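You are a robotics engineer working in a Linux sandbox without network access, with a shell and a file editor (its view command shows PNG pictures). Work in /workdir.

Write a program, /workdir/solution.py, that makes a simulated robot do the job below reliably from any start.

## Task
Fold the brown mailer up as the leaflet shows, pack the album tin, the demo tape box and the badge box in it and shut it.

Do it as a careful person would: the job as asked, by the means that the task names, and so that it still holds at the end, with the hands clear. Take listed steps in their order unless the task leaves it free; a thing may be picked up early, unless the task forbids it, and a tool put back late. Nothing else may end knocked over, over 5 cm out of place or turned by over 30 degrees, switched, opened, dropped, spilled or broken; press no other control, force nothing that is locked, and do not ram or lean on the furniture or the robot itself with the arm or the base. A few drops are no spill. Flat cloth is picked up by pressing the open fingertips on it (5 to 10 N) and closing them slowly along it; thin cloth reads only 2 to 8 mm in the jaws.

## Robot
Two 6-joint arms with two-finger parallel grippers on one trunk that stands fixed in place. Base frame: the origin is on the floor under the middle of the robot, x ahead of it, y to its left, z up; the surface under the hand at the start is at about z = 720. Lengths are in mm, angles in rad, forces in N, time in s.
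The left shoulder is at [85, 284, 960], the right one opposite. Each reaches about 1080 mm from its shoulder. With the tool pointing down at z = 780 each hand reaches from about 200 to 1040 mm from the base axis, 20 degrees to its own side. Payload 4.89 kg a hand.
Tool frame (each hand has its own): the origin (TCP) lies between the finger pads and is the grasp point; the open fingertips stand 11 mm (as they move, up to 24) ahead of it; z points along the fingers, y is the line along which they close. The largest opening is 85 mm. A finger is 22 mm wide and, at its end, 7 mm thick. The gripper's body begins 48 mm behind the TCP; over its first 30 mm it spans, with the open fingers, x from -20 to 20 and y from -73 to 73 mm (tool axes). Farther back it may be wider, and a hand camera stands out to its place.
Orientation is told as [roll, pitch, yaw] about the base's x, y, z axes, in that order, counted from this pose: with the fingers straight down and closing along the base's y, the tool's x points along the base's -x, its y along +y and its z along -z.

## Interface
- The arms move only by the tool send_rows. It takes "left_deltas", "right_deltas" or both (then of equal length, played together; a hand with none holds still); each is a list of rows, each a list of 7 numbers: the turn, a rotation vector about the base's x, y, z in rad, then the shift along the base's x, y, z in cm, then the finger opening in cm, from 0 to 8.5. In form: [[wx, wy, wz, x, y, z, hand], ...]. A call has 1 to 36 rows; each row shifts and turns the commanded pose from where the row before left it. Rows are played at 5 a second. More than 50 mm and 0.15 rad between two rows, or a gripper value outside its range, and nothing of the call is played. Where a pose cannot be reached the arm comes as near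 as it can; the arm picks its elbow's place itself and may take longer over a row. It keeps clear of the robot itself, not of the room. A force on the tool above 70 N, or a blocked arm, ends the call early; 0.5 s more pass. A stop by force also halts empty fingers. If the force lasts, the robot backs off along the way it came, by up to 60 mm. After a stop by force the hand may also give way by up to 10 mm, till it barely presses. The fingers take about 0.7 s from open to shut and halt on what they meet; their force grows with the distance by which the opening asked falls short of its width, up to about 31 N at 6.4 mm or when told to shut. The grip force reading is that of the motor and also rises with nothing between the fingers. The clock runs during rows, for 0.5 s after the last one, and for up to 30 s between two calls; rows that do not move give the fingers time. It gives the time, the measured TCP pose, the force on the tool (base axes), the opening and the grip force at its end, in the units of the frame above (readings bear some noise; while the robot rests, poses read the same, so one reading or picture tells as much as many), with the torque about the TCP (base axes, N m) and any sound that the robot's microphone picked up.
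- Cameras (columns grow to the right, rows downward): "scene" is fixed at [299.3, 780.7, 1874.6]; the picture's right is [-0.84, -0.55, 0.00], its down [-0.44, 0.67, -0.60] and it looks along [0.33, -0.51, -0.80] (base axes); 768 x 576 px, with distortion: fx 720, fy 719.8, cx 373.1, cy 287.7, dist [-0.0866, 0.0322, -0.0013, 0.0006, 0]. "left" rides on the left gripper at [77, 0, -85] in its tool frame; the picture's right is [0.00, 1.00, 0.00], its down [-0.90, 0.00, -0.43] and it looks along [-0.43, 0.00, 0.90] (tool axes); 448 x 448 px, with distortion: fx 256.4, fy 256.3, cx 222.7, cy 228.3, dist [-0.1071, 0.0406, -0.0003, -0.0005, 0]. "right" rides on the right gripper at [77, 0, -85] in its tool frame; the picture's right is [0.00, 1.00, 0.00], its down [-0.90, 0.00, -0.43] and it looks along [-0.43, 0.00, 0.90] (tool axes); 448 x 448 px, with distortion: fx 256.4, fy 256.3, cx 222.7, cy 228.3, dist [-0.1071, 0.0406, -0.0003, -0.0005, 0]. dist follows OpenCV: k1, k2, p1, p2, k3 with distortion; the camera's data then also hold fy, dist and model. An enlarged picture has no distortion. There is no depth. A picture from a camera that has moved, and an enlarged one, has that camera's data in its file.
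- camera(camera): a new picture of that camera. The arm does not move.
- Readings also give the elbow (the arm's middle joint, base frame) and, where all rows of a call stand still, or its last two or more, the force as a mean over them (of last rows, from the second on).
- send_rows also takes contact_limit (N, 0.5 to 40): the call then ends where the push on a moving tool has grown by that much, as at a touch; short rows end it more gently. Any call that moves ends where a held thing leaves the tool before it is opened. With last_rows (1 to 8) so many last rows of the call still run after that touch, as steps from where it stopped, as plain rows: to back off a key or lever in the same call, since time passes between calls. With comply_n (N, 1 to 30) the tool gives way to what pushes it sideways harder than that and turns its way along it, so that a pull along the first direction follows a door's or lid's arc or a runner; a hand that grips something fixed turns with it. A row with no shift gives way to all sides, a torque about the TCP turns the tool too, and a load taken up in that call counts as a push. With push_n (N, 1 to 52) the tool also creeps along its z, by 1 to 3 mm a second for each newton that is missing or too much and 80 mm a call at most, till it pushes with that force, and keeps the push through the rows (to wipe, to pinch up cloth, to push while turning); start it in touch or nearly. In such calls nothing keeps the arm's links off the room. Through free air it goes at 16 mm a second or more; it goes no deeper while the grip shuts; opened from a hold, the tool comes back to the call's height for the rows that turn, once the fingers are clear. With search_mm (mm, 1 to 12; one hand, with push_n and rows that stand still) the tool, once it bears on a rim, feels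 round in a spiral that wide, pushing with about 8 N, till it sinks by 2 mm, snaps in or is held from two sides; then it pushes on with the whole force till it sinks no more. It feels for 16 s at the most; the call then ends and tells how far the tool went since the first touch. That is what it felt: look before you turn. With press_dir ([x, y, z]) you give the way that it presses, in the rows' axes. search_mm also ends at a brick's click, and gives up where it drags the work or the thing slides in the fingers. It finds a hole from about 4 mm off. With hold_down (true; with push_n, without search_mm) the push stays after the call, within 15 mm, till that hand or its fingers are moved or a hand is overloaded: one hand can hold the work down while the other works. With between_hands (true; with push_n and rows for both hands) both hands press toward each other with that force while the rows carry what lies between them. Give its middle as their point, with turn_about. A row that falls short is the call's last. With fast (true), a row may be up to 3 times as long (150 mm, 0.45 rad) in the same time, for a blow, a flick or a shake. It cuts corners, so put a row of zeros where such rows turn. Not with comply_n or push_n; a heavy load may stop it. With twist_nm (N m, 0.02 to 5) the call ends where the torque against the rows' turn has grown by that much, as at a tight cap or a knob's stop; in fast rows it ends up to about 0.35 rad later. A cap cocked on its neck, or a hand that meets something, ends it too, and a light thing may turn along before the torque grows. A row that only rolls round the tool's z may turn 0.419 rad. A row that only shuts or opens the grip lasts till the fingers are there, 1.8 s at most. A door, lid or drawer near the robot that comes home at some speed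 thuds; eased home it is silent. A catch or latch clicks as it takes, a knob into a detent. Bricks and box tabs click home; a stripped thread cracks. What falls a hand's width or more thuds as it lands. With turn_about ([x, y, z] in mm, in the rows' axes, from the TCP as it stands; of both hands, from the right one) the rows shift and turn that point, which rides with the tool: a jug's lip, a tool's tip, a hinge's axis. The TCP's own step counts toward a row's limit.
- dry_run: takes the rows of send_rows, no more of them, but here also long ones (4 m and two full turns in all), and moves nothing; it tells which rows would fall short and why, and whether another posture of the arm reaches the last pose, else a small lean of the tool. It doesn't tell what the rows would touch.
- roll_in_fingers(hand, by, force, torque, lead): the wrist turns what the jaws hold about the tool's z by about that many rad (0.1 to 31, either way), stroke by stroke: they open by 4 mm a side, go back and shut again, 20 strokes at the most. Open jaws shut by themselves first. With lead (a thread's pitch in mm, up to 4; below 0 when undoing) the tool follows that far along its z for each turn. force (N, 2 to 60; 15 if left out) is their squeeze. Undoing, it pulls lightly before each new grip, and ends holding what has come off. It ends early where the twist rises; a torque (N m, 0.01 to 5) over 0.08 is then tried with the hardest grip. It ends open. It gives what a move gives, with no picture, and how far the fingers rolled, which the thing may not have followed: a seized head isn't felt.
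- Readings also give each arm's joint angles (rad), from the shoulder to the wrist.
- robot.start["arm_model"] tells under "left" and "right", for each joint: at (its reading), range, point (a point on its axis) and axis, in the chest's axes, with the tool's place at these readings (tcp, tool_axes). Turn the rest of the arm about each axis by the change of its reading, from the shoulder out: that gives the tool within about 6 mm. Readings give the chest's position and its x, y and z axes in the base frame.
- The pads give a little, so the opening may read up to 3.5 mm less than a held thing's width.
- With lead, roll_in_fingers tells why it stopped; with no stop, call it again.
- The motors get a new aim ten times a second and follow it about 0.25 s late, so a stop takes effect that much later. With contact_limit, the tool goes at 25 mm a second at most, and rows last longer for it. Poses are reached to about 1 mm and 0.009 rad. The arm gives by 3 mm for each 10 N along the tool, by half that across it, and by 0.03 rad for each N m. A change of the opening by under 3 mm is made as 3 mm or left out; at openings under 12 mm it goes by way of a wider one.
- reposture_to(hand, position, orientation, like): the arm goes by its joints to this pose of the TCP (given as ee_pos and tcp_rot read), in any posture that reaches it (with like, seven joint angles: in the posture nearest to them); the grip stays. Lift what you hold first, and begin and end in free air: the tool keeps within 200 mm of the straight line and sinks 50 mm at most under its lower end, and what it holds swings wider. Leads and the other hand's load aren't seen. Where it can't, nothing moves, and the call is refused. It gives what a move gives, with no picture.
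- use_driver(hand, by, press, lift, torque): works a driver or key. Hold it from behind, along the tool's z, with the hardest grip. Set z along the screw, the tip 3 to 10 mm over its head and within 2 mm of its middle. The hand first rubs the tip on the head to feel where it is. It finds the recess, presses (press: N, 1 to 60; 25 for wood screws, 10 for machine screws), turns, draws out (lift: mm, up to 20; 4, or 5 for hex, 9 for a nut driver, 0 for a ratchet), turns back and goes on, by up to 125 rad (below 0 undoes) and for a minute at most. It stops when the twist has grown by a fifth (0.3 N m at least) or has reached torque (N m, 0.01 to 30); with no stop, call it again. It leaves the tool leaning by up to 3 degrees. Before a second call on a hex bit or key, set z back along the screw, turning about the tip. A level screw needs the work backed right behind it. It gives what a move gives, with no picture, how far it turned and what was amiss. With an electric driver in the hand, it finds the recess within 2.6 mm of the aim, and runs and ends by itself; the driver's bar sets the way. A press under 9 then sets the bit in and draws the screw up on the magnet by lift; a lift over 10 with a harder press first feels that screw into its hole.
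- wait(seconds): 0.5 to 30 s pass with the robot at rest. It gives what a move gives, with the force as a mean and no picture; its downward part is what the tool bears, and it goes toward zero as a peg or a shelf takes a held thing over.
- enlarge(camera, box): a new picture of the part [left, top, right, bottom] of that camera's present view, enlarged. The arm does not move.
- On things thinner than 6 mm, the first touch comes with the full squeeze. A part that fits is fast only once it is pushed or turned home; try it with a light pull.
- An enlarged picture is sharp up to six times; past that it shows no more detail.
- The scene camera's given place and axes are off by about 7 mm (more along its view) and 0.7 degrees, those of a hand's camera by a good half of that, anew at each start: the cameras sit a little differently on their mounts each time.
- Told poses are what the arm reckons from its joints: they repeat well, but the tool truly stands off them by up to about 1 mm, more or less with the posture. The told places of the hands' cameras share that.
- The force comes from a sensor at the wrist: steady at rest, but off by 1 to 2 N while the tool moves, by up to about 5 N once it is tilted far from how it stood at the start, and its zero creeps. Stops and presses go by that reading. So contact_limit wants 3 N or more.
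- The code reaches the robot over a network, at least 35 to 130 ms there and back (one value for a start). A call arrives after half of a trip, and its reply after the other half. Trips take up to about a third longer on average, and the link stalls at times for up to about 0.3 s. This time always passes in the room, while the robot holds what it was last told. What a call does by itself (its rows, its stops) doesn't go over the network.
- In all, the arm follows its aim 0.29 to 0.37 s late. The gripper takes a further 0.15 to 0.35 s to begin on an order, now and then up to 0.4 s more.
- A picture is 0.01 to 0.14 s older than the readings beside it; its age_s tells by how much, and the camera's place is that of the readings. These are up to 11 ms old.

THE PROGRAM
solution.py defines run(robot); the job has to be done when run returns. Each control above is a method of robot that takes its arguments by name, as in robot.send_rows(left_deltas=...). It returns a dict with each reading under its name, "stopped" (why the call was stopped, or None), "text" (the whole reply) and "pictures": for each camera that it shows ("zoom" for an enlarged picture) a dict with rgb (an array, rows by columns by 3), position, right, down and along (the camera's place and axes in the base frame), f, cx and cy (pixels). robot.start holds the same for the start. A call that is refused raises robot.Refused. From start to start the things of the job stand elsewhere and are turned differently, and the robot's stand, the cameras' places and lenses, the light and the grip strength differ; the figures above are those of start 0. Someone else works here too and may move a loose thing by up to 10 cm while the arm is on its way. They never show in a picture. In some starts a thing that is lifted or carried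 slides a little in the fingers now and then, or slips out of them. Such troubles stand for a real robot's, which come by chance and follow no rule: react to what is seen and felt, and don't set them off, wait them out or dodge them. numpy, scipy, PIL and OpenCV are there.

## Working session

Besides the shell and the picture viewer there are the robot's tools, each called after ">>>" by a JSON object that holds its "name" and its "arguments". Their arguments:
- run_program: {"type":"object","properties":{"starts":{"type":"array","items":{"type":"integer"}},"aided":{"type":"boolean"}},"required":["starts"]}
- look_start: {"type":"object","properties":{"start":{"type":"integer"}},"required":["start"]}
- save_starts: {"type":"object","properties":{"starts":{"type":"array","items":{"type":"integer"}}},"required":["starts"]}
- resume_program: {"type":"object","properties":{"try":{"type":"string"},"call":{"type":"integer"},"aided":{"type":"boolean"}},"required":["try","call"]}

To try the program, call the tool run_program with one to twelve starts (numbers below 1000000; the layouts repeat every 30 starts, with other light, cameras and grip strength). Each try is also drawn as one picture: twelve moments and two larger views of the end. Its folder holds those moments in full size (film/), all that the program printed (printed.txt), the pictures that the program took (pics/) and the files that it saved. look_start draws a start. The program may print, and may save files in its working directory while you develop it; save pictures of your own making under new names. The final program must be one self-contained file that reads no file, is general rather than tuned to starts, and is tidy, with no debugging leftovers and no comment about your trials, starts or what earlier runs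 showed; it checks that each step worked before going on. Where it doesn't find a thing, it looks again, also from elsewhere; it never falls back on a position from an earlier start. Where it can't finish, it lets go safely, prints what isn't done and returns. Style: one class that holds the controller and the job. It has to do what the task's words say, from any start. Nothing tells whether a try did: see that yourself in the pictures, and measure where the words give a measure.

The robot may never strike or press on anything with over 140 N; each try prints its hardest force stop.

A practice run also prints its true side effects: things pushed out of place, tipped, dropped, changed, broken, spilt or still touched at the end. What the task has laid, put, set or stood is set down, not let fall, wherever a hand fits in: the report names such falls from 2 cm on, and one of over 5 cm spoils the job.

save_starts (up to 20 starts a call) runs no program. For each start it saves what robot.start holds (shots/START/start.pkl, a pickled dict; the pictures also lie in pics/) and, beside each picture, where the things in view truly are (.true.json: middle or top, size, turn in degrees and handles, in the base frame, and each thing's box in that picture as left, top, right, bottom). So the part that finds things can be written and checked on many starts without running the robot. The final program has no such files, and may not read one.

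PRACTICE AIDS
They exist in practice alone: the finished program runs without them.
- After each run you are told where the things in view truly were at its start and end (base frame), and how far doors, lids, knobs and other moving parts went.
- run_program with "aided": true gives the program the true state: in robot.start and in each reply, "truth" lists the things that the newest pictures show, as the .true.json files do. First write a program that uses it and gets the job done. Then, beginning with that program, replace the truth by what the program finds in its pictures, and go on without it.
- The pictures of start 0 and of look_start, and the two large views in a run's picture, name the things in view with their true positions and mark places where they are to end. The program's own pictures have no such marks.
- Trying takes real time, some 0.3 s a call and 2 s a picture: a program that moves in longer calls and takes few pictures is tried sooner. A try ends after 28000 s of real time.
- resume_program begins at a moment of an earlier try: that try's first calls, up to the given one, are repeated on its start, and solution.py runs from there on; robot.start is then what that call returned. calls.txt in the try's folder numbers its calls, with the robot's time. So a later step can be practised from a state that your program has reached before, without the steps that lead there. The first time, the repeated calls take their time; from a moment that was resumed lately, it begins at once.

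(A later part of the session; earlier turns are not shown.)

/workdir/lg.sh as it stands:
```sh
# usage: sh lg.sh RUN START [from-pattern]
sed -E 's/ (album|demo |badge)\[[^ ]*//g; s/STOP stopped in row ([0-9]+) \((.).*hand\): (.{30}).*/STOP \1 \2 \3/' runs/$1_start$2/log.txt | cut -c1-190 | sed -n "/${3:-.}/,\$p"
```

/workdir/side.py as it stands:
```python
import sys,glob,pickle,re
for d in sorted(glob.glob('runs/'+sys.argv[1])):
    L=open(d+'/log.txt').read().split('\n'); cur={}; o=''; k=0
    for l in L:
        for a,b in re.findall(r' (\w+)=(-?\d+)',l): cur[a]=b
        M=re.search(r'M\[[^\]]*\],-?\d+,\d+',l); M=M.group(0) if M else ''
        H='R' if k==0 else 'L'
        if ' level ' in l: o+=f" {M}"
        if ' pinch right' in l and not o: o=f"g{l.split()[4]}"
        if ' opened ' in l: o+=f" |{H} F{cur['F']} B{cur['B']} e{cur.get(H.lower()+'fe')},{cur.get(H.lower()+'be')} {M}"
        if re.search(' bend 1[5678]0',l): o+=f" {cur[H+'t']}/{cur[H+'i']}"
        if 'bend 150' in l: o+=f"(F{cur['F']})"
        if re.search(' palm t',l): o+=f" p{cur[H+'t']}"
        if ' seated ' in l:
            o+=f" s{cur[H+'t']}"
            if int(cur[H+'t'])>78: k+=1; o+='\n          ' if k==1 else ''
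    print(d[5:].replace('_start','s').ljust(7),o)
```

>>> {"name": "run_program", "arguments": {"starts": [17,0,12,14,15,18,19,7], "aided": true}}

```text
start 17: the program ran to its end; ended at 166 s after 66 calls; force stops 0; side effects: none; picture: runs/047_start17/film.png
truly, at the start (base frame, mm): brown mailer middle [718.0, 253.0, 721.0], turned -72.0 degrees; album tin middle [647.0, 5.0, 728.0], turned 86.0 degrees; brown mailer inside top [722.0, 254.0, 723.0], turned -72.0 degrees; demo tape box middle [901.0, -11.0, 728.0], turned -98.0 degrees; badge box middle [654.0, -141.0, 728.0], turned 158.0 degrees; brown mailer left front ear middle [590.0, 335.0, 721.0], turned to -0.0 degrees (shut 90.0, open 0.0); brown mailer left outer wall middle [678.0, 376.0, 721.0], turned to 0.0 degrees (shut 90.0, open 0.0); brown mailer left wall top middle [666.0, 414.0, 721.0], turned to 0.0 degrees (shut 90.0, open 0.0); brown mailer front wall middle [625.0, 222.0, 721.0], turned to 0.0 degrees (shut 90.0, open 0.0); brown mailer left inner wall middle [653.0, 451.0, 721.0], turned to 0.0 degrees (shut 90.0, open 0.0); brown mailer left back ear middle [774.0, 394.0, 721.0], turned to 0.0 degrees (shut 90.0, open 0.0); red-dot key middle [728.0, -255.0, 730.0], turned -87.0 degrees; brown mailer back wall middle [811.0, 283.0, 721.0], turned to -0.0 degrees (shut 90.0, open 0.0); brown mailer right front ear middle [662.0, 111.0, 721.0], turned to -0.0 degrees (shut 90.0, open 0.0); black-dot key middle [723.0, -320.0, 730.0], turned -92.0 degrees; brown mailer right outer wall middle [758.0, 129.0, 721.0], turned to 0.0 degrees (shut 90.0, open 0.0)
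truly, at the end (base frame, mm): brown mailer middle [671.0, 327.0, 722.0], turned -80.0 degrees; album tin middle [647.0, 5.0, 728.0], turned 86.0 degrees; brown mailer inside top [675.0, 328.0, 723.0], turned -80.0 degrees; demo tape box middle [901.0, -11.0, 728.0], turned -98.0 degrees; badge box middle [654.0, -141.0, 728.0], turned 158.0 degrees; brown mailer left lid wing middle [794.0, 459.0, 826.0], turned to 0.0 degrees (shut 90.0, open 0.0); brown mailer right lid wing middle [831.0, 244.0, 826.0], turned to 1.1 degrees (shut 90.0, open 0.0); brown mailer right back ear middle [772.0, 225.0, 751.0], turned to -1.4 degrees (shut 90.0, open 0.0); brown mailer right inner wall middle [708.0, 121.0, 723.0], turned to 1.0 degrees (shut 90.0, open 0.0); brown mailer left back ear middle [731.0, 457.0, 751.0], turned to -1.4 degrees (shut 90.0, open 0.0); brown mailer lid middle [812.0, 352.0, 826.0], turned to -11.7 degrees (shut 90.0, open 0.0); brown mailer tuck flap middle [877.0, 363.0, 892.0], turned to -0.0 degrees (shut 90.0, open 0.0); brown mailer right wall top middle [701.0, 160.0, 722.0], turned to 1.0 degrees (shut 90.0, open 0.0); brown mailer right outer wall middle [694.0, 199.0, 722.0], turned to -0.0 degrees (shut 90.0, open 0.0); brown mailer back wall middle [752.0, 341.0, 752.0], turned to 57.1 degrees (shut 90.0, open 0.0); brown mailer left outer wall middle [649.0, 455.0, 722.0], turned to 0.0 degrees (shut 90.0, open 0.0)
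truly, parts that move: brown mailer left front ear turns from 90 (shut) to 0 (open) degrees: -0 at the start, -78.8 to -0 on the way, -38.5 at the end; brown mailer left outer wall turns from 90 (shut) to 0 (open) degrees: 0 at the start, 0 to 0.3 on the way, 0 at the end; brown mailer left wall top turns from 90 (shut) to 0 (open) degrees: 0 at the start, 0 to 0 on the way, 0 at the end; brown mailer front wall turns from 90 (shut) to 0 (open) degrees: 0 at the start, 0 to 161.7 on the way, 83.7 at the end; brown mailer left inner wall turns from 90 (shut) to 0 (open) degrees: 0 at the start, 0 to 0 on the way, 0 at the end; brown mailer left back ear turns from 90 (shut) to 0 (open) degrees: 0 at the start, -1.4 to 0.1 on the way, -1.4 at the end; brown mailer back wall turns from 90 (shut) to 0 (open) degrees: -0 at the start, -0 to 135.8 on the way, 57.1 at the end; brown mailer right front ear turns from 90 (shut) to 0 (open) degrees: -0 at the start, -78.8 to -0 on the way, -38.5 at the end
Stopped: the right arm does not get where it should. Not done: the side walls, packing, the lid's flap and wings, shutting the lid.

start 0: the program ran to its end; ended at 592 s after 250 calls; force stops 0; side effects: none; picture: runs/047_start0/film.png
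truly, at the start (base frame, mm): brown mailer middle [718.0, 236.0, 721.0], turned -103.0 degrees; album tin middle [639.0, -85.0, 728.0], turned 43.0 degrees; brown mailer inside top [721.0, 235.0, 723.0], turned -103.0 degrees; demo tape box middle [808.0, -11.0, 728.0], turned -162.0 degrees; badge box middle [939.0, -36.0, 728.0], turned -79.0 degrees; brown mailer left front ear middle [651.0, 373.0, 721.0], turned to -0.0 degrees (shut 90.0, open 0.0); red-dot key middle [678.0, -305.0, 730.0], turned -87.0 degrees; brown mailer front wall middle [623.0, 259.0, 721.0], turned to 0.0 degrees (shut 90.0, open 0.0); brown mailer right inner wall middle [669.0, 33.0, 721.0], turned to 0.0 degrees (shut 90.0, open 0.0); black-dot key middle [673.0, -370.0, 730.0], turned -92.0 degrees; brown mailer right wall top middle [678.0, 71.0, 721.0], turned to 0.0 degrees (shut 90.0, open 0.0); brown mailer left outer wall middle [748.0, 362.0, 721.0], turned to 0.0 degrees (shut 90.0, open 0.0); purple-dot key middle [848.0, -305.0, 730.0], turned -88.0 degrees; brown mailer right front ear middle [596.0, 144.0, 721.0], turned to -0.0 degrees (shut 90.0, open 0.0); brown mailer left wall top middle [757.0, 401.0, 721.0], turned to 0.0 degrees (shut 90.0, open 0.0); brown mailer left inner wall middle [766.0, 439.0, 721.0], turned to 0.0 degrees (shut 90.0, open 0.0)
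truly, at the end (base frame, mm): brown mailer middle [664.0, 251.0, 721.0], turned -93.0 degrees; brown mailer right wall top middle [659.0, 161.0, 795.0], turned to 87.2 degrees (shut 90.0, open 0.0); brown mailer right front ear middle [625.0, 163.0, 757.0], turned to 89.5 degrees (shut 90.0, open 0.0); brown mailer right outer wall middle [659.0, 158.0, 758.0], turned to 89.6 degrees (shut 90.0, open 0.0); brown mailer right lid wing middle [660.0, 170.0, 766.0], turned to 90.6 degrees (shut 90.0, open 0.0); brown mailer right inner wall middle [659.0, 165.0, 759.0], turned to 92.2 degrees (shut 90.0, open 0.0); brown mailer lid middle [665.0, 251.0, 794.0], turned to 90.0 degrees (shut 90.0, open 0.0); brown mailer left wall top middle [669.0, 341.0, 795.0], turned to 89.4 degrees (shut 90.0, open 0.0); brown mailer back wall middle [725.0, 248.0, 758.0], turned to 90.8 degrees (shut 90.0, open 0.0); brown mailer left lid wing middle [670.0, 333.0, 766.0], turned to 90.0 degrees (shut 90.0, open 0.0); brown mailer left inner wall middle [669.0, 338.0, 759.0], turned to 90.0 degrees (shut 90.0, open 0.0); brown mailer tuck flap middle [605.0, 255.0, 760.0], turned to 89.7 degrees (shut 90.0, open 0.0); brown mailer front wall middle [602.0, 255.0, 758.0], turned to 89.2 degrees (shut 90.0, open 0.0); brown mailer left outer wall middle [670.0, 345.0, 758.0], turned to 89.6 degrees (shut 90.0, open 0.0); red-dot key middle [678.0, -305.0, 730.0], turned -87.0 degrees; trackball ball middle [931.0, -166.0, 744.0], turned -39.0 degrees
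truly, parts that move: brown mailer left front ear turns from 90 (shut) to 0 (open) degrees: -0 at the start, -78.8 to 167.4 on the way, 89.5 at the end; brown mailer front wall turns from 90 (shut) to 0 (open) degrees: 0 at the start, -0.1 to 161.9 on the way, 89.2 at the end; brown mailer right inner wall turns from 90 (shut) to 0 (open) degrees: 0 at the start, 0 to 108.9 on the way, 92.2 at the end; brown mailer right wall top turns from 90 (shut) to 0 (open) degrees: 0 at the start, 0 to 99.4 on the way, 87.2 at the end; brown mailer left outer wall turns from 90 (shut) to 0 (open) degrees: 0 at the start, 0 to 90.3 on the way, 89.6 at the end; brown mailer right front ear turns from 90 (shut) to 0 (open) degrees: -0 at the start, -78.8 to 171.9 on the way, 89.5 at the end; brown mailer left wall top turns from 90 (shut) to 0 (open) degrees: 0 at the start, 0 to 99.6 on the way, 89.4 at the end; brown mailer left inner wall turns from 90 (shut) to 0 (open) degrees: 0 at the start, 0 to 108.6 on the way, 90 at the end
The mailer is folded, packed and shut.

start 12: the program ran to its end; ended at 211 s after 83 calls; force stops 0; side effects: none; picture: runs/047_start12/film.png
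truly, at the start (base frame, mm): brown mailer middle [737.0, 179.0, 721.0], turned -60.0 degrees; album tin middle [608.0, -70.0, 728.0], turned 91.0 degrees; brown mailer inside top [741.0, 181.0, 723.0], turned -60.0 degrees; demo tape box middle [728.0, -101.0, 728.0], turned -46.0 degrees; badge box middle [950.0, 49.0, 728.0], turned 26.0 degrees; brown mailer left inner wall middle [634.0, 361.0, 721.0], turned to 0.0 degrees (shut 90.0, open 0.0); brown mailer left wall top middle [653.0, 327.0, 721.0], turned to 0.0 degrees (shut 90.0, open 0.0); brown mailer left outer wall middle [673.0, 292.0, 721.0], turned to 0.0 degrees (shut 90.0, open 0.0); brown mailer left back ear middle [763.0, 329.0, 721.0], turned to 0.0 degrees (shut 90.0, open 0.0); red-dot key middle [678.0, -205.0, 730.0], turned -87.0 degrees; black-dot key middle [673.0, -270.0, 730.0], turned -92.0 degrees; brown mailer left front ear middle [595.0, 234.0, 721.0], turned to -0.0 degrees (shut 90.0, open 0.0); brown mailer left lid wing middle [852.0, 371.0, 721.0], turned to 0.0 degrees (shut 90.0, open 0.0); sharp key middle [643.0, -350.0, 736.0], turned -87.0 degrees; brown mailer back wall middle [822.0, 228.0, 721.0], turned to -0.0 degrees (shut 90.0, open 0.0); sharp key middle [643.0, -400.0, 736.0], turned -92.0 degrees
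truly, at the end (base frame, mm): brown mailer middle [643.0, 253.0, 721.0], turned -88.0 degrees; album tin middle [608.0, -70.0, 728.0], turned 91.0 degrees; brown mailer inside top [647.0, 254.0, 723.0], turned -88.0 degrees; demo tape box middle [728.0, -101.0, 728.0], turned -46.0 degrees; brown mailer right wall top middle [646.0, 163.0, 795.0], turned to 76.8 degrees (shut 90.0, open 0.0); brown mailer right lid wing middle [737.0, 147.0, 850.0], turned to -1.4 degrees (shut 90.0, open 0.0); brown mailer left lid wing middle [729.0, 366.0, 851.0], turned to 0.0 degrees (shut 90.0, open 0.0); brown mailer right inner wall middle [646.0, 167.0, 760.0], turned to 102.5 degrees (shut 90.0, open 0.0); brown mailer right outer wall middle [646.0, 160.0, 758.0], turned to 89.7 degrees (shut 90.0, open 0.0); brown mailer right back ear middle [684.0, 165.0, 760.0], turned to 89.8 degrees (shut 90.0, open 0.0); brown mailer right front ear middle [610.0, 162.0, 758.0], turned to 89.5 degrees (shut 90.0, open 0.0); brown mailer lid middle [733.0, 256.0, 851.0], turned to -12.4 degrees (shut 90.0, open 0.0); brown mailer back wall middle [709.0, 256.0, 758.0], turned to 83.2 degrees (shut 90.0, open 0.0); brown mailer front wall middle [579.0, 251.0, 758.0], turned to 86.2 degrees (shut 90.0, open 0.0); brown mailer tuck flap middle [763.0, 257.0, 938.0], turned to 0.0 degrees (shut 90.0, open 0.0); brown mailer left back ear middle [706.0, 373.0, 756.0], turned to -1.2 degrees (shut 90.0, open 0.0)
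truly, parts that move: brown mailer left inner wall turns from 90 (shut) to 0 (open) degrees: 0 at the start, 0 to 0 on the way, -0 at the end; brown mailer left wall top turns from 90 (shut) to 0 (open) degrees: 0 at the start, 0 to 0 on the way, 0 at the end; brown mailer left outer wall turns from 90 (shut) to 0 (open) degrees: 0 at the start, 0 to 2.4 on the way, 2.4 at the end; brown mailer left back ear turns from 90 (shut) to 0 (open) degrees: 0 at the start, -1.3 to 0 on the way, -1.2 at the end; brown mailer left front ear turns from 90 (shut) to 0 (open) degrees: -0 at the start, -78.8 to -0 on the way, -38.4 at the end; brown mailer left lid wing turns from 90 (shut) to 0 (open) degrees: 0 at the start, -0.1 to 0.4 on the way, 0 at the end; brown mailer back wall turns from 90 (shut) to 0 (open) degrees: -0 at the start, -0 to 136.2 on the way, 83.2 at the end; brown mailer front wall turns from 90 (shut) to 0 (open) degrees: 0 at the start, 0 to 161.7 on the way, 86.2 at the end
Stopped: the right wall does not fold. Not done: the side walls, packing, the lid's flap and wings, shutting the lid.

start 14: the program ran to its end; ended at 619 s after 263 calls; force stops 0; side effects: none; picture: runs/047_start14/film.png
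truly, at the start (base frame, mm): brown mailer middle [727.0, 172.0, 721.0], turned -71.0 degrees; album tin middle [767.0, -156.0, 728.0], turned -115.0 degrees; brown mailer inside top [731.0, 173.0, 723.0], turned -71.0 degrees; demo tape box middle [934.0, 30.0, 728.0], turned -111.0 degrees; badge box middle [900.0, -136.0, 728.0], turned 129.0 degrees; brown mailer left outer wall middle [685.0, 294.0, 721.0], turned to 0.0 degrees (shut 90.0, open 0.0); brown mailer left front ear middle [597.0, 251.0, 721.0], turned to -0.0 degrees (shut 90.0, open 0.0); brown mailer left wall top middle [672.0, 332.0, 721.0], turned to 0.0 degrees (shut 90.0, open 0.0); brown mailer front wall middle [635.0, 140.0, 721.0], turned to 0.0 degrees (shut 90.0, open 0.0); brown mailer left inner wall middle [659.0, 369.0, 721.0], turned to 0.0 degrees (shut 90.0, open 0.0); brown mailer left back ear middle [780.0, 314.0, 721.0], turned to 0.0 degrees (shut 90.0, open 0.0); brown mailer back wall middle [820.0, 204.0, 721.0], turned to -0.0 degrees (shut 90.0, open 0.0); red-dot key middle [728.0, -255.0, 730.0], turned -87.0 degrees; brown mailer right front ear middle [674.0, 29.0, 721.0], turned to -0.0 degrees (shut 90.0, open 0.0); brown mailer right outer wall middle [769.0, 49.0, 721.0], turned to 0.0 degrees (shut 90.0, open 0.0); brown mailer left lid wing middle [875.0, 338.0, 721.0], turned to 0.0 degrees (shut 90.0, open 0.0)
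truly, at the end (base frame, mm): brown mailer right wall top middle [706.0, 124.0, 795.0], turned to 85.5 degrees (shut 90.0, open 0.0); brown mailer right front ear middle [672.0, 126.0, 757.0], turned to 89.6 degrees (shut 90.0, open 0.0); brown mailer right outer wall middle [706.0, 121.0, 758.0], turned to 89.6 degrees (shut 90.0, open 0.0); brown mailer right lid wing middle [707.0, 132.0, 766.0], turned to 90.4 degrees (shut 90.0, open 0.0); brown mailer right inner wall middle [706.0, 128.0, 759.0], turned to 93.9 degrees (shut 90.0, open 0.0); brown mailer lid middle [711.0, 214.0, 793.0], turned to 90.2 degrees (shut 90.0, open 0.0); brown mailer left wall top middle [714.0, 304.0, 795.0], turned to 88.9 degrees (shut 90.0, open 0.0); brown mailer back wall middle [771.0, 212.0, 758.0], turned to 90.8 degrees (shut 90.0, open 0.0); brown mailer left lid wing middle [714.0, 296.0, 766.0], turned to 90.3 degrees (shut 90.0, open 0.0); brown mailer tuck flap middle [651.0, 217.0, 759.0], turned to 89.5 degrees (shut 90.0, open 0.0); brown mailer left inner wall middle [714.0, 300.0, 759.0], turned to 90.5 degrees (shut 90.0, open 0.0); brown mailer front wall middle [648.0, 217.0, 758.0], turned to 89.4 degrees (shut 90.0, open 0.0); brown mailer left outer wall middle [714.0, 308.0, 758.0], turned to 89.6 degrees (shut 90.0, open 0.0); red-dot key middle [728.0, -255.0, 730.0], turned -87.0 degrees; black-dot key middle [723.0, -320.0, 730.0], turned -92.0 degrees; purple-dot key middle [898.0, -255.0, 730.0], turned -88.0 degrees
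truly, parts that move: brown mailer left outer wall turns from 90 (shut) to 0 (open) degrees: 0 at the start, 0 to 90.3 on the way, 89.6 at the end; brown mailer left front ear turns from 90 (shut) to 0 (open) degrees: -0 at the start, -78.8 to 172 on the way, 89.5 at the end; brown mailer left wall top turns from 90 (shut) to 0 (open) degrees: 0 at the start, 0 to 99.4 on the way, 88.9 at the end; brown mailer front wall turns from 90 (shut) to 0 (open) degrees: 0 at the start, -0.1 to 161.9 on the way, 89.4 at the end; brown mailer left inner wall turns from 90 (shut) to 0 (open) degrees: 0 at the start, 0 to 108.4 on the way, 90.5 at the end; brown mailer left back ear turns from 90 (shut) to 0 (open) degrees: 0 at the start, -2.6 to 171.2 on the way, 89.6 at the end; brown mailer back wall turns from 90 (shut) to 0 (open) degrees: -0 at the start, -0.1 to 137.8 on the way, 90.8 at the end; brown mailer right front ear turns from 90 (shut) to 0 (open) degrees: -0 at the start, -78.8 to 170.8 on the way, 89.6 at the end
The mailer is folded, packed and shut.

start 15: the program ran to its end; ended at 206 s after 81 calls; force stops 0; side effects: none; picture: runs/047_start15/film.png
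truly, at the start (base frame, mm): brown mailer middle [698.0, 200.0, 721.0], turned -98.0 degrees; album tin middle [899.0, -115.0, 728.0], turned 175.0 degrees; brown mailer inside top [702.0, 199.0, 723.0], turned -98.0 degrees; demo tape box middle [1016.0, 41.0, 728.0], turned -158.0 degrees; badge box middle [777.0, -70.0, 728.0], turned -174.0 degrees; brown mailer left front ear middle [618.0, 330.0, 721.0], turned to -0.0 degrees (shut 90.0, open 0.0); brown mailer left outer wall middle [716.0, 329.0, 721.0], turned to 0.0 degrees (shut 90.0, open 0.0); brown mailer left wall top middle [721.0, 368.0, 721.0], turned to 0.0 degrees (shut 90.0, open 0.0); brown mailer left inner wall middle [726.0, 407.0, 721.0], turned to 0.0 degrees (shut 90.0, open 0.0); brown mailer front wall middle [601.0, 213.0, 721.0], turned to 0.0 degrees (shut 90.0, open 0.0); brown mailer left back ear middle [810.0, 303.0, 721.0], turned to 0.0 degrees (shut 90.0, open 0.0); brown mailer back wall middle [795.0, 187.0, 721.0], turned to -0.0 degrees (shut 90.0, open 0.0); brown mailer right front ear middle [586.0, 96.0, 721.0], turned to -0.0 degrees (shut 90.0, open 0.0); brown mailer left lid wing middle [906.0, 282.0, 721.0], turned to 0.0 degrees (shut 90.0, open 0.0); red-dot key middle [728.0, -255.0, 730.0], turned -87.0 degrees; brown mailer right outer wall middle [680.0, 71.0, 721.0], turned to 0.0 degrees (shut 90.0, open 0.0)
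truly, at the end (base frame, mm): brown mailer middle [660.0, 237.0, 721.0], turned -91.0 degrees; album tin middle [899.0, -115.0, 728.0], turned 175.0 degrees; brown mailer inside top [664.0, 237.0, 723.0], turned -91.0 degrees; demo tape box middle [1016.0, 41.0, 728.0], turned -158.0 degrees; badge box middle [777.0, -70.0, 728.0], turned -174.0 degrees; brown mailer right inner wall middle [658.0, 130.0, 803.0], turned to 40.9 degrees (shut 90.0, open 0.0); brown mailer right wall top middle [658.0, 98.0, 781.0], turned to 57.1 degrees (shut 90.0, open 0.0); brown mailer right back ear middle [715.0, 144.0, 766.0], turned to 86.3 degrees (shut 90.0, open 0.0); brown mailer right front ear middle [622.0, 146.0, 758.0], turned to 87.4 degrees (shut 90.0, open 0.0); brown mailer right outer wall middle [658.0, 120.0, 750.0], turned to 50.7 degrees (shut 90.0, open 0.0); brown mailer left lid wing middle [804.0, 344.0, 826.0], turned to -0.0 degrees (shut 90.0, open 0.0); brown mailer right lid wing middle [801.0, 125.0, 826.0], turned to -1.3 degrees (shut 90.0, open 0.0); brown mailer front wall middle [596.0, 238.0, 758.0], turned to 86.3 degrees (shut 90.0, open 0.0); brown mailer back wall middle [741.0, 235.0, 752.0], turned to 57.6 degrees (shut 90.0, open 0.0); brown mailer lid middle [802.0, 234.0, 826.0], turned to -11.7 degrees (shut 90.0, open 0.0); brown mailer left back ear middle [743.0, 353.0, 751.0], turned to -1.3 degrees (shut 90.0, open 0.0)
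truly, parts that move: brown mailer left front ear turns from 90 (shut) to 0 (open) degrees: -0 at the start, -78.8 to -0 on the way, -38.5 at the end; brown mailer left outer wall turns from 90 (shut) to 0 (open) degrees: 0 at the start, 0 to 2.4 on the way, 2.4 at the end; brown mailer left wall top turns from 90 (shut) to 0 (open) degrees: 0 at the start, 0 to 7 on the way, 7 at the end; brown mailer left inner wall turns from 90 (shut) to 0 (open) degrees: 0 at the start, 0 to 0 on the way, 0 at the end; brown mailer front wall turns from 90 (shut) to 0 (open) degrees: 0 at the start, -0.1 to 161.8 on the way, 86.3 at the end; brown mailer left back ear turns from 90 (shut) to 0 (open) degrees: 0 at the start, -1.4 to 0 on the way, -1.3 at the end; brown mailer back wall turns from 90 (shut) to 0 (open) degrees: -0 at the start, -0 to 135.7 on the way, 57.6 at the end; brown mailer right front ear turns from 90 (shut) to 0 (open) degrees: -0 at the start, -78.8 to 169.2 on the way, 87.4 at the end
Stopped: the right wall does not fold. Not done: the side walls, packing, the lid's flap and wings, shutting the lid.

start 18: the program ran to its end; ended at 147 s after 56 calls; force stops 0; side effects: none; picture: runs/047_start18/film.png
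truly, at the start (base frame, mm): brown mailer middle [707.0, 262.0, 721.0], turned -74.0 degrees; album tin middle [778.0, -88.0, 728.0], turned 127.0 degrees; brown mailer inside top [711.0, 263.0, 723.0], turned -74.0 degrees; demo tape box middle [991.0, 32.0, 728.0], turned 142.0 degrees; badge box middle [662.0, -81.0, 728.0], turned -93.0 degrees; brown mailer left wall top middle [660.0, 425.0, 721.0], turned to 0.0 degrees (shut 90.0, open 0.0); brown mailer left outer wall middle [671.0, 387.0, 721.0], turned to 0.0 degrees (shut 90.0, open 0.0); brown mailer left front ear middle [582.0, 348.0, 721.0], turned to -0.0 degrees (shut 90.0, open 0.0); brown mailer left inner wall middle [650.0, 463.0, 721.0], turned to 0.0 degrees (shut 90.0, open 0.0); brown mailer left back ear middle [768.0, 402.0, 721.0], turned to 0.0 degrees (shut 90.0, open 0.0); brown mailer front wall middle [614.0, 235.0, 721.0], turned to 0.0 degrees (shut 90.0, open 0.0); brown mailer back wall middle [802.0, 289.0, 721.0], turned to -0.0 degrees (shut 90.0, open 0.0); red-dot key middle [728.0, -255.0, 730.0], turned -87.0 degrees; brown mailer left lid wing middle [864.0, 421.0, 721.0], turned to 0.0 degrees (shut 90.0, open 0.0); black-dot key middle [723.0, -320.0, 730.0], turned -92.0 degrees; brown mailer right front ear middle [647.0, 122.0, 721.0], turned to -0.0 degrees (shut 90.0, open 0.0)
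truly, at the end (base frame, mm): brown mailer middle [680.0, 233.0, 722.0], turned -90.0 degrees; album tin middle [778.0, -88.0, 728.0], turned 127.0 degrees; brown mailer inside top [684.0, 234.0, 723.0], turned -90.0 degrees; demo tape box middle [991.0, 32.0, 728.0], turned 142.0 degrees; badge box middle [662.0, -81.0, 728.0], turned -93.0 degrees; brown mailer right front ear middle [598.0, 121.0, 754.0], turned to -38.4 degrees (shut 90.0, open 0.0); brown mailer right outer wall middle [681.0, 103.0, 722.0], turned to 0.4 degrees (shut 90.0, open 0.0); brown mailer front wall middle [614.0, 233.0, 757.0], turned to 82.8 degrees (shut 90.0, open 0.0); brown mailer left lid wing middle [874.0, 345.0, 722.0], turned to 0.8 degrees (shut 90.0, open 0.0); brown mailer right wall top middle [682.0, 64.0, 722.0], turned to 0.7 degrees (shut 90.0, open 0.0); brown mailer right inner wall middle [682.0, 24.0, 723.0], turned to 0.8 degrees (shut 90.0, open 0.0); brown mailer left back ear middle [776.0, 352.0, 722.0], turned to 0.3 degrees (shut 90.0, open 0.0); brown mailer right back ear middle [778.0, 117.0, 722.0], turned to 1.4 degrees (shut 90.0, open 0.0); brown mailer left inner wall middle [678.0, 443.0, 722.0], turned to 0.2 degrees (shut 90.0, open 0.0); brown mailer left wall top middle [679.0, 403.0, 722.0], turned to 0.3 degrees (shut 90.0, open 0.0); brown mailer left outer wall middle [679.0, 363.0, 722.0], turned to -0.0 degrees (shut 90.0, open 0.0)
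truly, parts that move: brown mailer left wall top turns from 90 (shut) to 0 (open) degrees: 0 at the start, 0 to 0.3 on the way, 0.3 at the end; brown mailer left outer wall turns from 90 (shut) to 0 (open) degrees: 0 at the start, -0.3 to 0.4 on the way, -0 at the end; brown mailer left front ear turns from 90 (shut) to 0 (open) degrees: -0 at the start, -78.9 to -0 on the way, -38.3 at the end; brown mailer left inner wall turns from 90 (shut) to 0 (open) degrees: 0 at the start, 0 to 0.2 on the way, 0.2 at the end; brown mailer left back ear turns from 90 (shut) to 0 (open) degrees: 0 at the start, 0 to 0.3 on the way, 0.3 at the end; brown mailer front wall turns from 90 (shut) to 0 (open) degrees: 0 at the start, -0.1 to 161.8 on the way, 82.8 at the end; brown mailer back wall turns from 90 (shut) to 0 (open) degrees: -0 at the start, -0.1 to 0.7 on the way, -0.1 at the end; brown mailer left lid wing turns from 90 (shut) to 0 (open) degrees: 0 at the start, 0 to 0.8 on the way, 0.8 at the end
Stopped: the lid's wing is not in the fingers. Not done: the front and back walls, the side walls, packing, the lid's flap and wings, shutting the lid.

start 19: the program ran to its end; ended at 603 s after 255 calls; force stops 0; side effects: none; picture: runs/047_start19/film.png
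truly, at the start (base frame, mm): brown mailer middle [706.0, 230.0, 721.0], turned -76.0 degrees; album tin middle [702.0, -83.0, 728.0], turned -109.0 degrees; brown mailer inside top [709.0, 231.0, 723.0], turned -76.0 degrees; demo tape box middle [840.0, -161.0, 728.0], turned 126.0 degrees; badge box middle [937.0, 50.0, 728.0], turned 64.0 degrees; brown mailer left inner wall middle [657.0, 434.0, 721.0], turned to 0.0 degrees (shut 90.0, open 0.0); brown mailer left wall top middle [666.0, 395.0, 721.0], turned to 0.0 degrees (shut 90.0, open 0.0); brown mailer left outer wall middle [675.0, 357.0, 721.0], turned to 0.0 degrees (shut 90.0, open 0.0); brown mailer left back ear middle [772.0, 367.0, 721.0], turned to 0.0 degrees (shut 90.0, open 0.0); brown mailer left front ear middle [584.0, 322.0, 721.0], turned to -0.0 degrees (shut 90.0, open 0.0); red-dot key middle [728.0, -255.0, 730.0], turned -87.0 degrees; brown mailer left lid wing middle [869.0, 382.0, 721.0], turned to 0.0 degrees (shut 90.0, open 0.0); brown mailer back wall middle [801.0, 253.0, 721.0], turned to -0.0 degrees (shut 90.0, open 0.0); black-dot key middle [723.0, -320.0, 730.0], turned -92.0 degrees; brown mailer right front ear middle [639.0, 93.0, 721.0], turned to -0.0 degrees (shut 90.0, open 0.0); brown mailer front wall middle [611.0, 207.0, 721.0], turned to 0.0 degrees (shut 90.0, open 0.0)
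truly, at the end (base frame, mm): brown mailer middle [705.0, 217.0, 721.0], turned -96.0 degrees; brown mailer right wall top middle [696.0, 128.0, 795.0], turned to 87.9 degrees (shut 90.0, open 0.0); brown mailer right front ear middle [662.0, 131.0, 757.0], turned to 89.5 degrees (shut 90.0, open 0.0); brown mailer right outer wall middle [696.0, 124.0, 758.0], turned to 89.6 degrees (shut 90.0, open 0.0); brown mailer right lid wing middle [698.0, 136.0, 766.0], turned to 91.4 degrees (shut 90.0, open 0.0); brown mailer right inner wall middle [697.0, 131.0, 759.0], turned to 91.5 degrees (shut 90.0, open 0.0); brown mailer lid middle [705.0, 217.0, 794.0], turned to 89.8 degrees (shut 90.0, open 0.0); brown mailer left wall top middle [714.0, 307.0, 795.0], turned to 89.2 degrees (shut 90.0, open 0.0); brown mailer back wall middle [766.0, 212.0, 758.0], turned to 91.0 degrees (shut 90.0, open 0.0); brown mailer left lid wing middle [714.0, 299.0, 766.0], turned to 89.8 degrees (shut 90.0, open 0.0); brown mailer tuck flap middle [646.0, 223.0, 760.0], turned to 89.9 degrees (shut 90.0, open 0.0); brown mailer left inner wall middle [713.0, 303.0, 759.0], turned to 90.2 degrees (shut 90.0, open 0.0); brown mailer front wall middle [643.0, 223.0, 758.0], turned to 89.3 degrees (shut 90.0, open 0.0); brown mailer left outer wall middle [714.0, 311.0, 758.0], turned to 89.6 degrees (shut 90.0, open 0.0); red-dot key middle [728.0, -255.0, 730.0], turned -87.0 degrees; black-dot key middle [723.0, -320.0, 730.0], turned -92.0 degrees
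truly, parts that move: brown mailer left inner wall turns from 90 (shut) to 0 (open) degrees: 0 at the start, 0 to 106.6 on the way, 90.2 at the end; brown mailer left wall top turns from 90 (shut) to 0 (open) degrees: 0 at the start, 0 to 98.4 on the way, 89.2 at the end; brown mailer left outer wall turns from 90 (shut) to 0 (open) degrees: 0 at the start, 0 to 90 on the way, 89.6 at the end; brown mailer left back ear turns from 90 (shut) to 0 (open) degrees: 0 at the start, -1.4 to 172 on the way, 89.6 at the end; brown mailer left front ear turns from 90 (shut) to 0 (open) degrees: -0 at the start, -78.8 to 170.6 on the way, 89.5 at the end; brown mailer left lid wing turns from 90 (shut) to 0 (open) degrees: 0 at the start, -0.4 to 172 on the way, 89.8 at the end; brown mailer back wall turns from 90 (shut) to 0 (open) degrees: -0 at the start, -0.1 to 136.6 on the way, 91 at the end; brown mailer right front ear turns from 90 (shut) to 0 (open) degrees: -0 at the start, -78.8 to 170.7 on the way, 89.5 at the end
The mailer is folded, packed and shut.

start 7: the program ran to its end; ended at 591 s after 252 calls; force stops 0; side effects: none; picture: runs/047_start7/film.png
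truly, at the start (base frame, mm): brown mailer middle [710.0, 274.0, 721.0], turned -140.0 degrees; album tin middle [654.0, -95.0, 728.0], turned 14.0 degrees; brown mailer inside top [713.0, 271.0, 723.0], turned -140.0 degrees; demo tape box middle [962.0, -28.0, 728.0], turned -23.0 degrees; badge box middle [862.0, -130.0, 728.0], turned 20.0 degrees; brown mailer front wall middle [648.0, 349.0, 721.0], turned to 0.0 degrees (shut 90.0, open 0.0); brown mailer left front ear middle [740.0, 423.0, 721.0], turned to -0.0 degrees (shut 90.0, open 0.0); brown mailer right front ear middle [558.0, 274.0, 721.0], turned to -0.0 degrees (shut 90.0, open 0.0); red-dot key middle [678.0, -305.0, 730.0], turned -87.0 degrees; brown mailer left outer wall middle [811.0, 357.0, 721.0], turned to 0.0 degrees (shut 90.0, open 0.0); brown mailer right outer wall middle [610.0, 191.0, 721.0], turned to -0.0 degrees (shut 90.0, open 0.0); black-dot key middle [673.0, -370.0, 730.0], turned -92.0 degrees; brown mailer left wall top middle [841.0, 382.0, 721.0], turned to 0.0 degrees (shut 90.0, open 0.0); brown mailer right wall top middle [579.0, 166.0, 721.0], turned to 0.0 degrees (shut 90.0, open 0.0); brown mailer back wall middle [773.0, 198.0, 721.0], turned to -0.0 degrees (shut 90.0, open 0.0); brown mailer left inner wall middle [872.0, 407.0, 721.0], turned to 0.0 degrees (shut 90.0, open 0.0)
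truly, at the end (base frame, mm): brown mailer right wall top middle [645.0, 165.0, 795.0], turned to 87.3 degrees (shut 90.0, open 0.0); brown mailer right front ear middle [610.0, 166.0, 757.0], turned to 89.5 degrees (shut 90.0, open 0.0); brown mailer right outer wall middle [644.0, 162.0, 758.0], turned to 89.6 degrees (shut 90.0, open 0.0); brown mailer right lid wing middle [646.0, 174.0, 766.0], turned to 90.6 degrees (shut 90.0, open 0.0); brown mailer right inner wall middle [645.0, 169.0, 759.0], turned to 92.1 degrees (shut 90.0, open 0.0); brown mailer lid middle [647.0, 256.0, 793.0], turned to 90.7 degrees (shut 90.0, open 0.0); brown mailer left wall top middle [649.0, 346.0, 795.0], turned to 89.2 degrees (shut 90.0, open 0.0); brown mailer back wall middle [708.0, 254.0, 758.0], turned to 90.8 degrees (shut 90.0, open 0.0); brown mailer left lid wing middle [650.0, 337.0, 766.0], turned to 90.2 degrees (shut 90.0, open 0.0); brown mailer left inner wall middle [649.0, 342.0, 759.0], turned to 90.3 degrees (shut 90.0, open 0.0); brown mailer tuck flap middle [588.0, 257.0, 758.0], turned to 89.0 degrees (shut 90.0, open 0.0); brown mailer front wall middle [585.0, 257.0, 758.0], turned to 89.3 degrees (shut 90.0, open 0.0); brown mailer left outer wall middle [649.0, 349.0, 758.0], turned to 89.6 degrees (shut 90.0, open 0.0); purple-dot key middle [848.0, -305.0, 730.0], turned -88.0 degrees
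truly, parts that move: brown mailer front wall turns from 90 (shut) to 0 (open) degrees: 0 at the start, 0 to 161.9 on the way, 89.3 at the end; brown mailer left front ear turns from 90 (shut) to 0 (open) degrees: -0 at the start, -78.9 to 167.7 on the way, 89.5 at the end; brown mailer right front ear turns from 90 (shut) to 0 (open) degrees: -0 at the start, -78.9 to 172 on the way, 89.5 at the end; brown mailer left outer wall turns from 90 (shut) to 0 (open) degrees: 0 at the start, 0 to 90.3 on the way, 89.6 at the end; brown mailer right outer wall turns from 90 (shut) to 0 (open) degrees: -0 at the start, -1 to 90.3 on the way, 89.6 at the end; brown mailer left wall top turns from 90 (shut) to 0 (open) degrees: 0 at the start, 0 to 99.3 on the way, 89.2 at the end; brown mailer right wall top turns from 90 (shut) to 0 (open) degrees: 0 at the start, 0 to 99.3 on the way, 87.3 at the end; brown mailer back wall turns from 90 (shut) to 0 (open) degrees: -0 at the start, -0.1 to 137.1 on the way, 90.8 at the end
The mailer is folded, packed and shut.
```

```bash
cd /workdir && cp job.py job_047.py; for s in 18 17 12 15; do echo == $s; sh lg.sh 047 $s ' pressed'; done; python3 side.py '047_start*'
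```

```text
== 18
#38 pressed t105 LF[-0,-7,20] M[-1,0,1],-87,0
   see #39 [676. 255.] [134]/[165] err[-1.0,-0.9] 0.6
#43 front t117 LF[0,1,19] Lerr2 RF[10,-15,29] Rerr16 M[-1,2,1],-87,0 F=162 rfe=-79 lfe=-79
#44 rest t120 LF[1,-1,21] Lerr2 M[-1,2,1],-87,0 rfe=-38 F=86 lfe=-38
#47 pinch right 3.2 36.6 t126 LF[1,-2,19] Lerr2 RF[-0,5,1] Rerr2 M[-1,2,1],-87,0 F=83
#50 rolled t136 M[22,5,11],-90,4 Ro=2 rbe=1
#52 pinch left 0.0 34.2 t141 M[21,4,11],-90,4
== 17
#38 pressed t106 LF[-2,-5,19] M[0,-0,1],-87,0
   see #39 [676. 314.] [120]/[156] err[-1.6,-0.2] 0.0
#43 front t118 LF[-3,2,19] Lerr3 RF[8,-17,27] Rerr17 M[0,2,1],-87,0 F=162 rfe=-79 lfe=-79
#44 rest t121 LF[-3,1,19] Lerr3 M[0,2,1],-87,0 rfe=-38 F=86 lfe=-38
#47 pinch right 3.3 23.2 t127 LF[-2,0,20] Lerr2 RF[-1,4,0] M[0,2,1],-87,0 F=83
#50 rolled t136 LF[2,1,-2] M[11,0,55],-87,22 Ro=10 Rt=5 Ri=4 rbe=1
#52 pinch left 3.0 22.9 t140 LF[2,1,-2] M[12,0,56],-87,22
#53 back t145 LF[1,1,7] Lerr3 RF[3,-2,1] M[1,-0,2],-87,0 lid=-36 rw=1 lbe=-1 B=136 Ro=-1 rbe=-1
#57 pinch left 3.0 23.0 t150 LF[2,1,-3] M[0,1,3],-87,2 F=85 lid=-9 B=90 Rt=1
   STOP 4 l the force on the tool changed 
#60 level t154 LF[2,1,-2] M[-1,-0,2],-87,0 F=84 B=91
   | right hand out of reach, approached as far as the arm can: row 6 (row 6: joint 3 at its end (1 is at the shoulder); short by 38.0 mm and 0.0 rad)
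== 12
#41 pressed t111 LF[-0,-7,20] M[-1,0,1],-87,0
   see #42 [647. 253.] [141]/[176] err[-0.9,-1.1] 0.8
#46 front t123 LF[0,2,20] Lerr2 RF[6,-19,27] Rerr16 M[-1,3,1],-87,0 F=162 rfe=-79 lfe=-79
#47 rest t125 LF[1,0,20] Lerr2 RF[-1,-3,-1] M[-1,3,1],-87,0 rfe=-38 F=86 lfe=-38
#50 pinch right 3.2 21.7 t131 LF[1,-1,21] Lerr2 RF[-1,3,1] Rerr2 M[-1,2,1],-87,0 F=83
#53 rolled t140 M[11,1,56],-88,22 Ro=10 Rt=5 Ri=4 rbe=1
#55 pinch left 2.9 22.5 t143 M[11,1,56],-88,22 F=84
#56 back t149 LF[0,1,10] Lerr3 RF[3,-2,2] M[-0,-1,2],-88,0 lid=-36 rw=1 lbe=-1 Ro=-0 B=136 rbe=-1
#60 pinch left 2.9 21.7 t154 LF[3,1,-2] M[-1,0,3],-88,1 F=86 lid=-9 B=90 Rt=1
   STOP 4 l the force on the tool changed 
#63 level t158 LF[2,2,-1] M[-1,-1,2],-88,0 F=84
#65 ear t166 RF[0,-4,1] M[-2,-2,2],-88,0 rbe=172 B=89 lid=-7 rw=-2 Ri=1
#66 ear rest t168 LF[2,1,-1] RF[-1,-3,0] M[-1,-2,2],-88,0 lid=-8 rbe=89
#67 ear t173 M[-1,-7,2],-88,0 rfe=171 F=78 lid=-6 B=87
#68 ear rest t175 LF[2,1,-1] M[-1,-6,2],-88,0 rfe=89
#69 front rest t179 LF[3,1,-1] RF[-1,-3,0] M[-1,-1,2],-88,0 lid=-8 F=87 B=90
#72 under t186 LF[5,2,4] Lerr2 RF[-1,-2,2] M[-6,-3,37],-88,13 lid=-8 B=89
#74 opened t190 LF[2,1,2] RF[-1,-3,2] M[-1,-3,1],-88,0 Ri=5 Rt=5 Ro=63
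#75 bend 150 t196 LF[2,1,3] M[-2,-3,1],-88,0 Ro=90 Ri=49 Rt=99 rfe=90
#76 bend 160 t198 LF[3,1,2] M[-1,-3,1],-88,0 Ri=60
#77 bend 170 t200 LF[4,0,2] RF[-3,1,-1] Rw25.9 M[1,-3,2],-88,0 Ri=66 Ro=89 Rt=97
#78 bend 180 t202 LF[5,1,3] RF[-5,1,1] Rerr2 Rw25.3 M[5,-3,4],-88,1 Ri=69 Rt=94
#79 pinch right 22.4 22.6 t203 LF[5,1,4] RF[-3,1,2] Rw22.4 M[5,-3,4],-87,1 Ri=81 Rt=86
== 15
#38 pressed t104 LF[1,-6,20] M[1,1,1],-91,0
   see #39 [666. 249.] [146]/[169] err[0.3,-0.5] 0.3
#43 front t116 LF[-1,1,19] Lerr2 RF[9,-20,30] Rerr16 M[1,3,1],-91,0 F=162 rfe=-79 lfe=-79
#44 rest t119 LF[-0,-1,19] Lerr2 M[1,3,1],-91,0 rfe=-39 F=86 lfe=-39
#47 pinch right 3.1 17.8 t125 LF[0,-2,19] Lerr2 RF[1,4,-0] Rerr2 M[1,3,1],-91,0 F=83
#50 rolled t134 M[12,0,56],-91,22 Ro=10 Rt=5 Ri=4 rbe=1
#52 pinch left 2.8 17.3 t138 LF[-3,1,-1] M[12,0,56],-91,22 F=84
#53 back t143 LF[-4,1,8] Lerr3 Lw3.6 RF[2,-3,1] Rerr2 M[-0,-2,2],-90,0 lid=-36 rw=1 lbe=-1 B=136 Ro=-0 rbe=-1
#57 pinch left 2.8 16.9 t149 LF[-3,1,-1] M[1,0,4],-91,2 F=86 lid=-9 B=90 Rt=1
   STOP 4 l the force on the tool changed 
#60 level t153 LF[-3,1,-0] M[-0,-3,1],-91,0 lid=-8 F=84
#62 ear t162 LF[-4,3,-0] RF[1,-2,0] M[-0,-1,2],-91,0 rbe=172 lid=-7 rw=-3 Ri=1
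#63 ear rest t164 LF[-3,1,-1] M[-0,-3,2],-91,0 rbe=90 rw=-1
#64 ear t169 LF[-3,1,-1] M[-0,-7,2],-92,0 rfe=169 F=77 lid=-6 B=88
#65 ear rest t170 LF[-3,1,-1] M[-0,-7,2],-91,0 rfe=87
#66 front rest t174 LF[-2,1,-1] M[-0,-2,2],-91,0 lid=-9 F=87 B=91
#69 under t181 LF[-2,2,2] M[-5,-4,36],-91,13 lid=-7 B=89
#71 opened t185 LF[-3,1,-0] M[-1,-5,2],-91,0 Ri=5 Rt=5 Ro=64
   STOP 28 r the held thing left the tool; 
#73 bend 150 t193 LF[-3,1,-1] M[-1,-5,2],-91,0 Ri=48 Ro=90 Rt=99 rfe=90
#74 bend 160 t194 LF[-3,1,-2] M[-0,-5,2],-91,0 Ri=59
#75 bend 170 t196 LF[-2,1,-1] Rw26.0 M[1,-5,2],-91,0 Ri=65 Ro=89 Rt=97
#76 bend 180 t198 RF[-3,0,3] Rerr2 Rw25.2 M[5,-5,4],-91,1 Ri=68 Rt=95
#77 pinch right 25.2 19.8 t199 RF[-3,0,3] Rerr2 Rw25.2 M[6,-5,4],-91,1
047s0   g26.2 M[1,-2,2],-89,0 |R F87 B89 e89,90 M[0,-4,2],-89,0 99/51(F87) 99/60 90/75 70/107 p80 s87
           |L F88 B89 e87,90 M[1,-4,2],-88,0 100/50(F88) 98/60 84/83 70/108 p81 s90
047s12  g21.7 M[-1,-1,2],-88,0 |R F87 B89 e89,89 M[-1,-3,1],-88,0 99/49(F87) 99/60 97/66 94/69
047s14  g30.1 M[-0,-1,2],-88,0 |R F87 B90 e88,89 M[-1,-3,1],-88,0 99/49(F87) 99/61 87/80 69/109 p71 s87
           |L F87 B90 e89,89 M[-0,-0,3],-88,1 99/50(F87) 99/59 87/79 69/108 p81 s89
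047s15  g17.8 M[-0,-3,1],-91,0 |R F87 B89 e87,90 M[-1,-5,2],-91,0 99/48(F87) 99/59 97/65 95/68
047s17  g23.2 M[-1,-0,2],-87,0
047s18  g36.6
047s19  g33.6 M[2,-2,2],-88,0 |R F87 B89 e88,90 M[2,-4,1],-88,0 99/50(F87) 99/59 96/67 72/101 p81 s88
           |L F88 B90 e88,89 M[0,-2,2],-88,1 98/52(F88) 98/61 91/74 70/107 p81 s89
047s7   g38.9 M[1,-1,2],-91,0 |R F87 B90 e89,90 M[0,-4,2],-91,0 99/50(F87) 99/61 84/83 69/110 p80 s88
           |L F88 B89 e87,90 M[1,-3,2],-91,0 99/48(F88) 99/61 87/79 70/109 p81 s89
```

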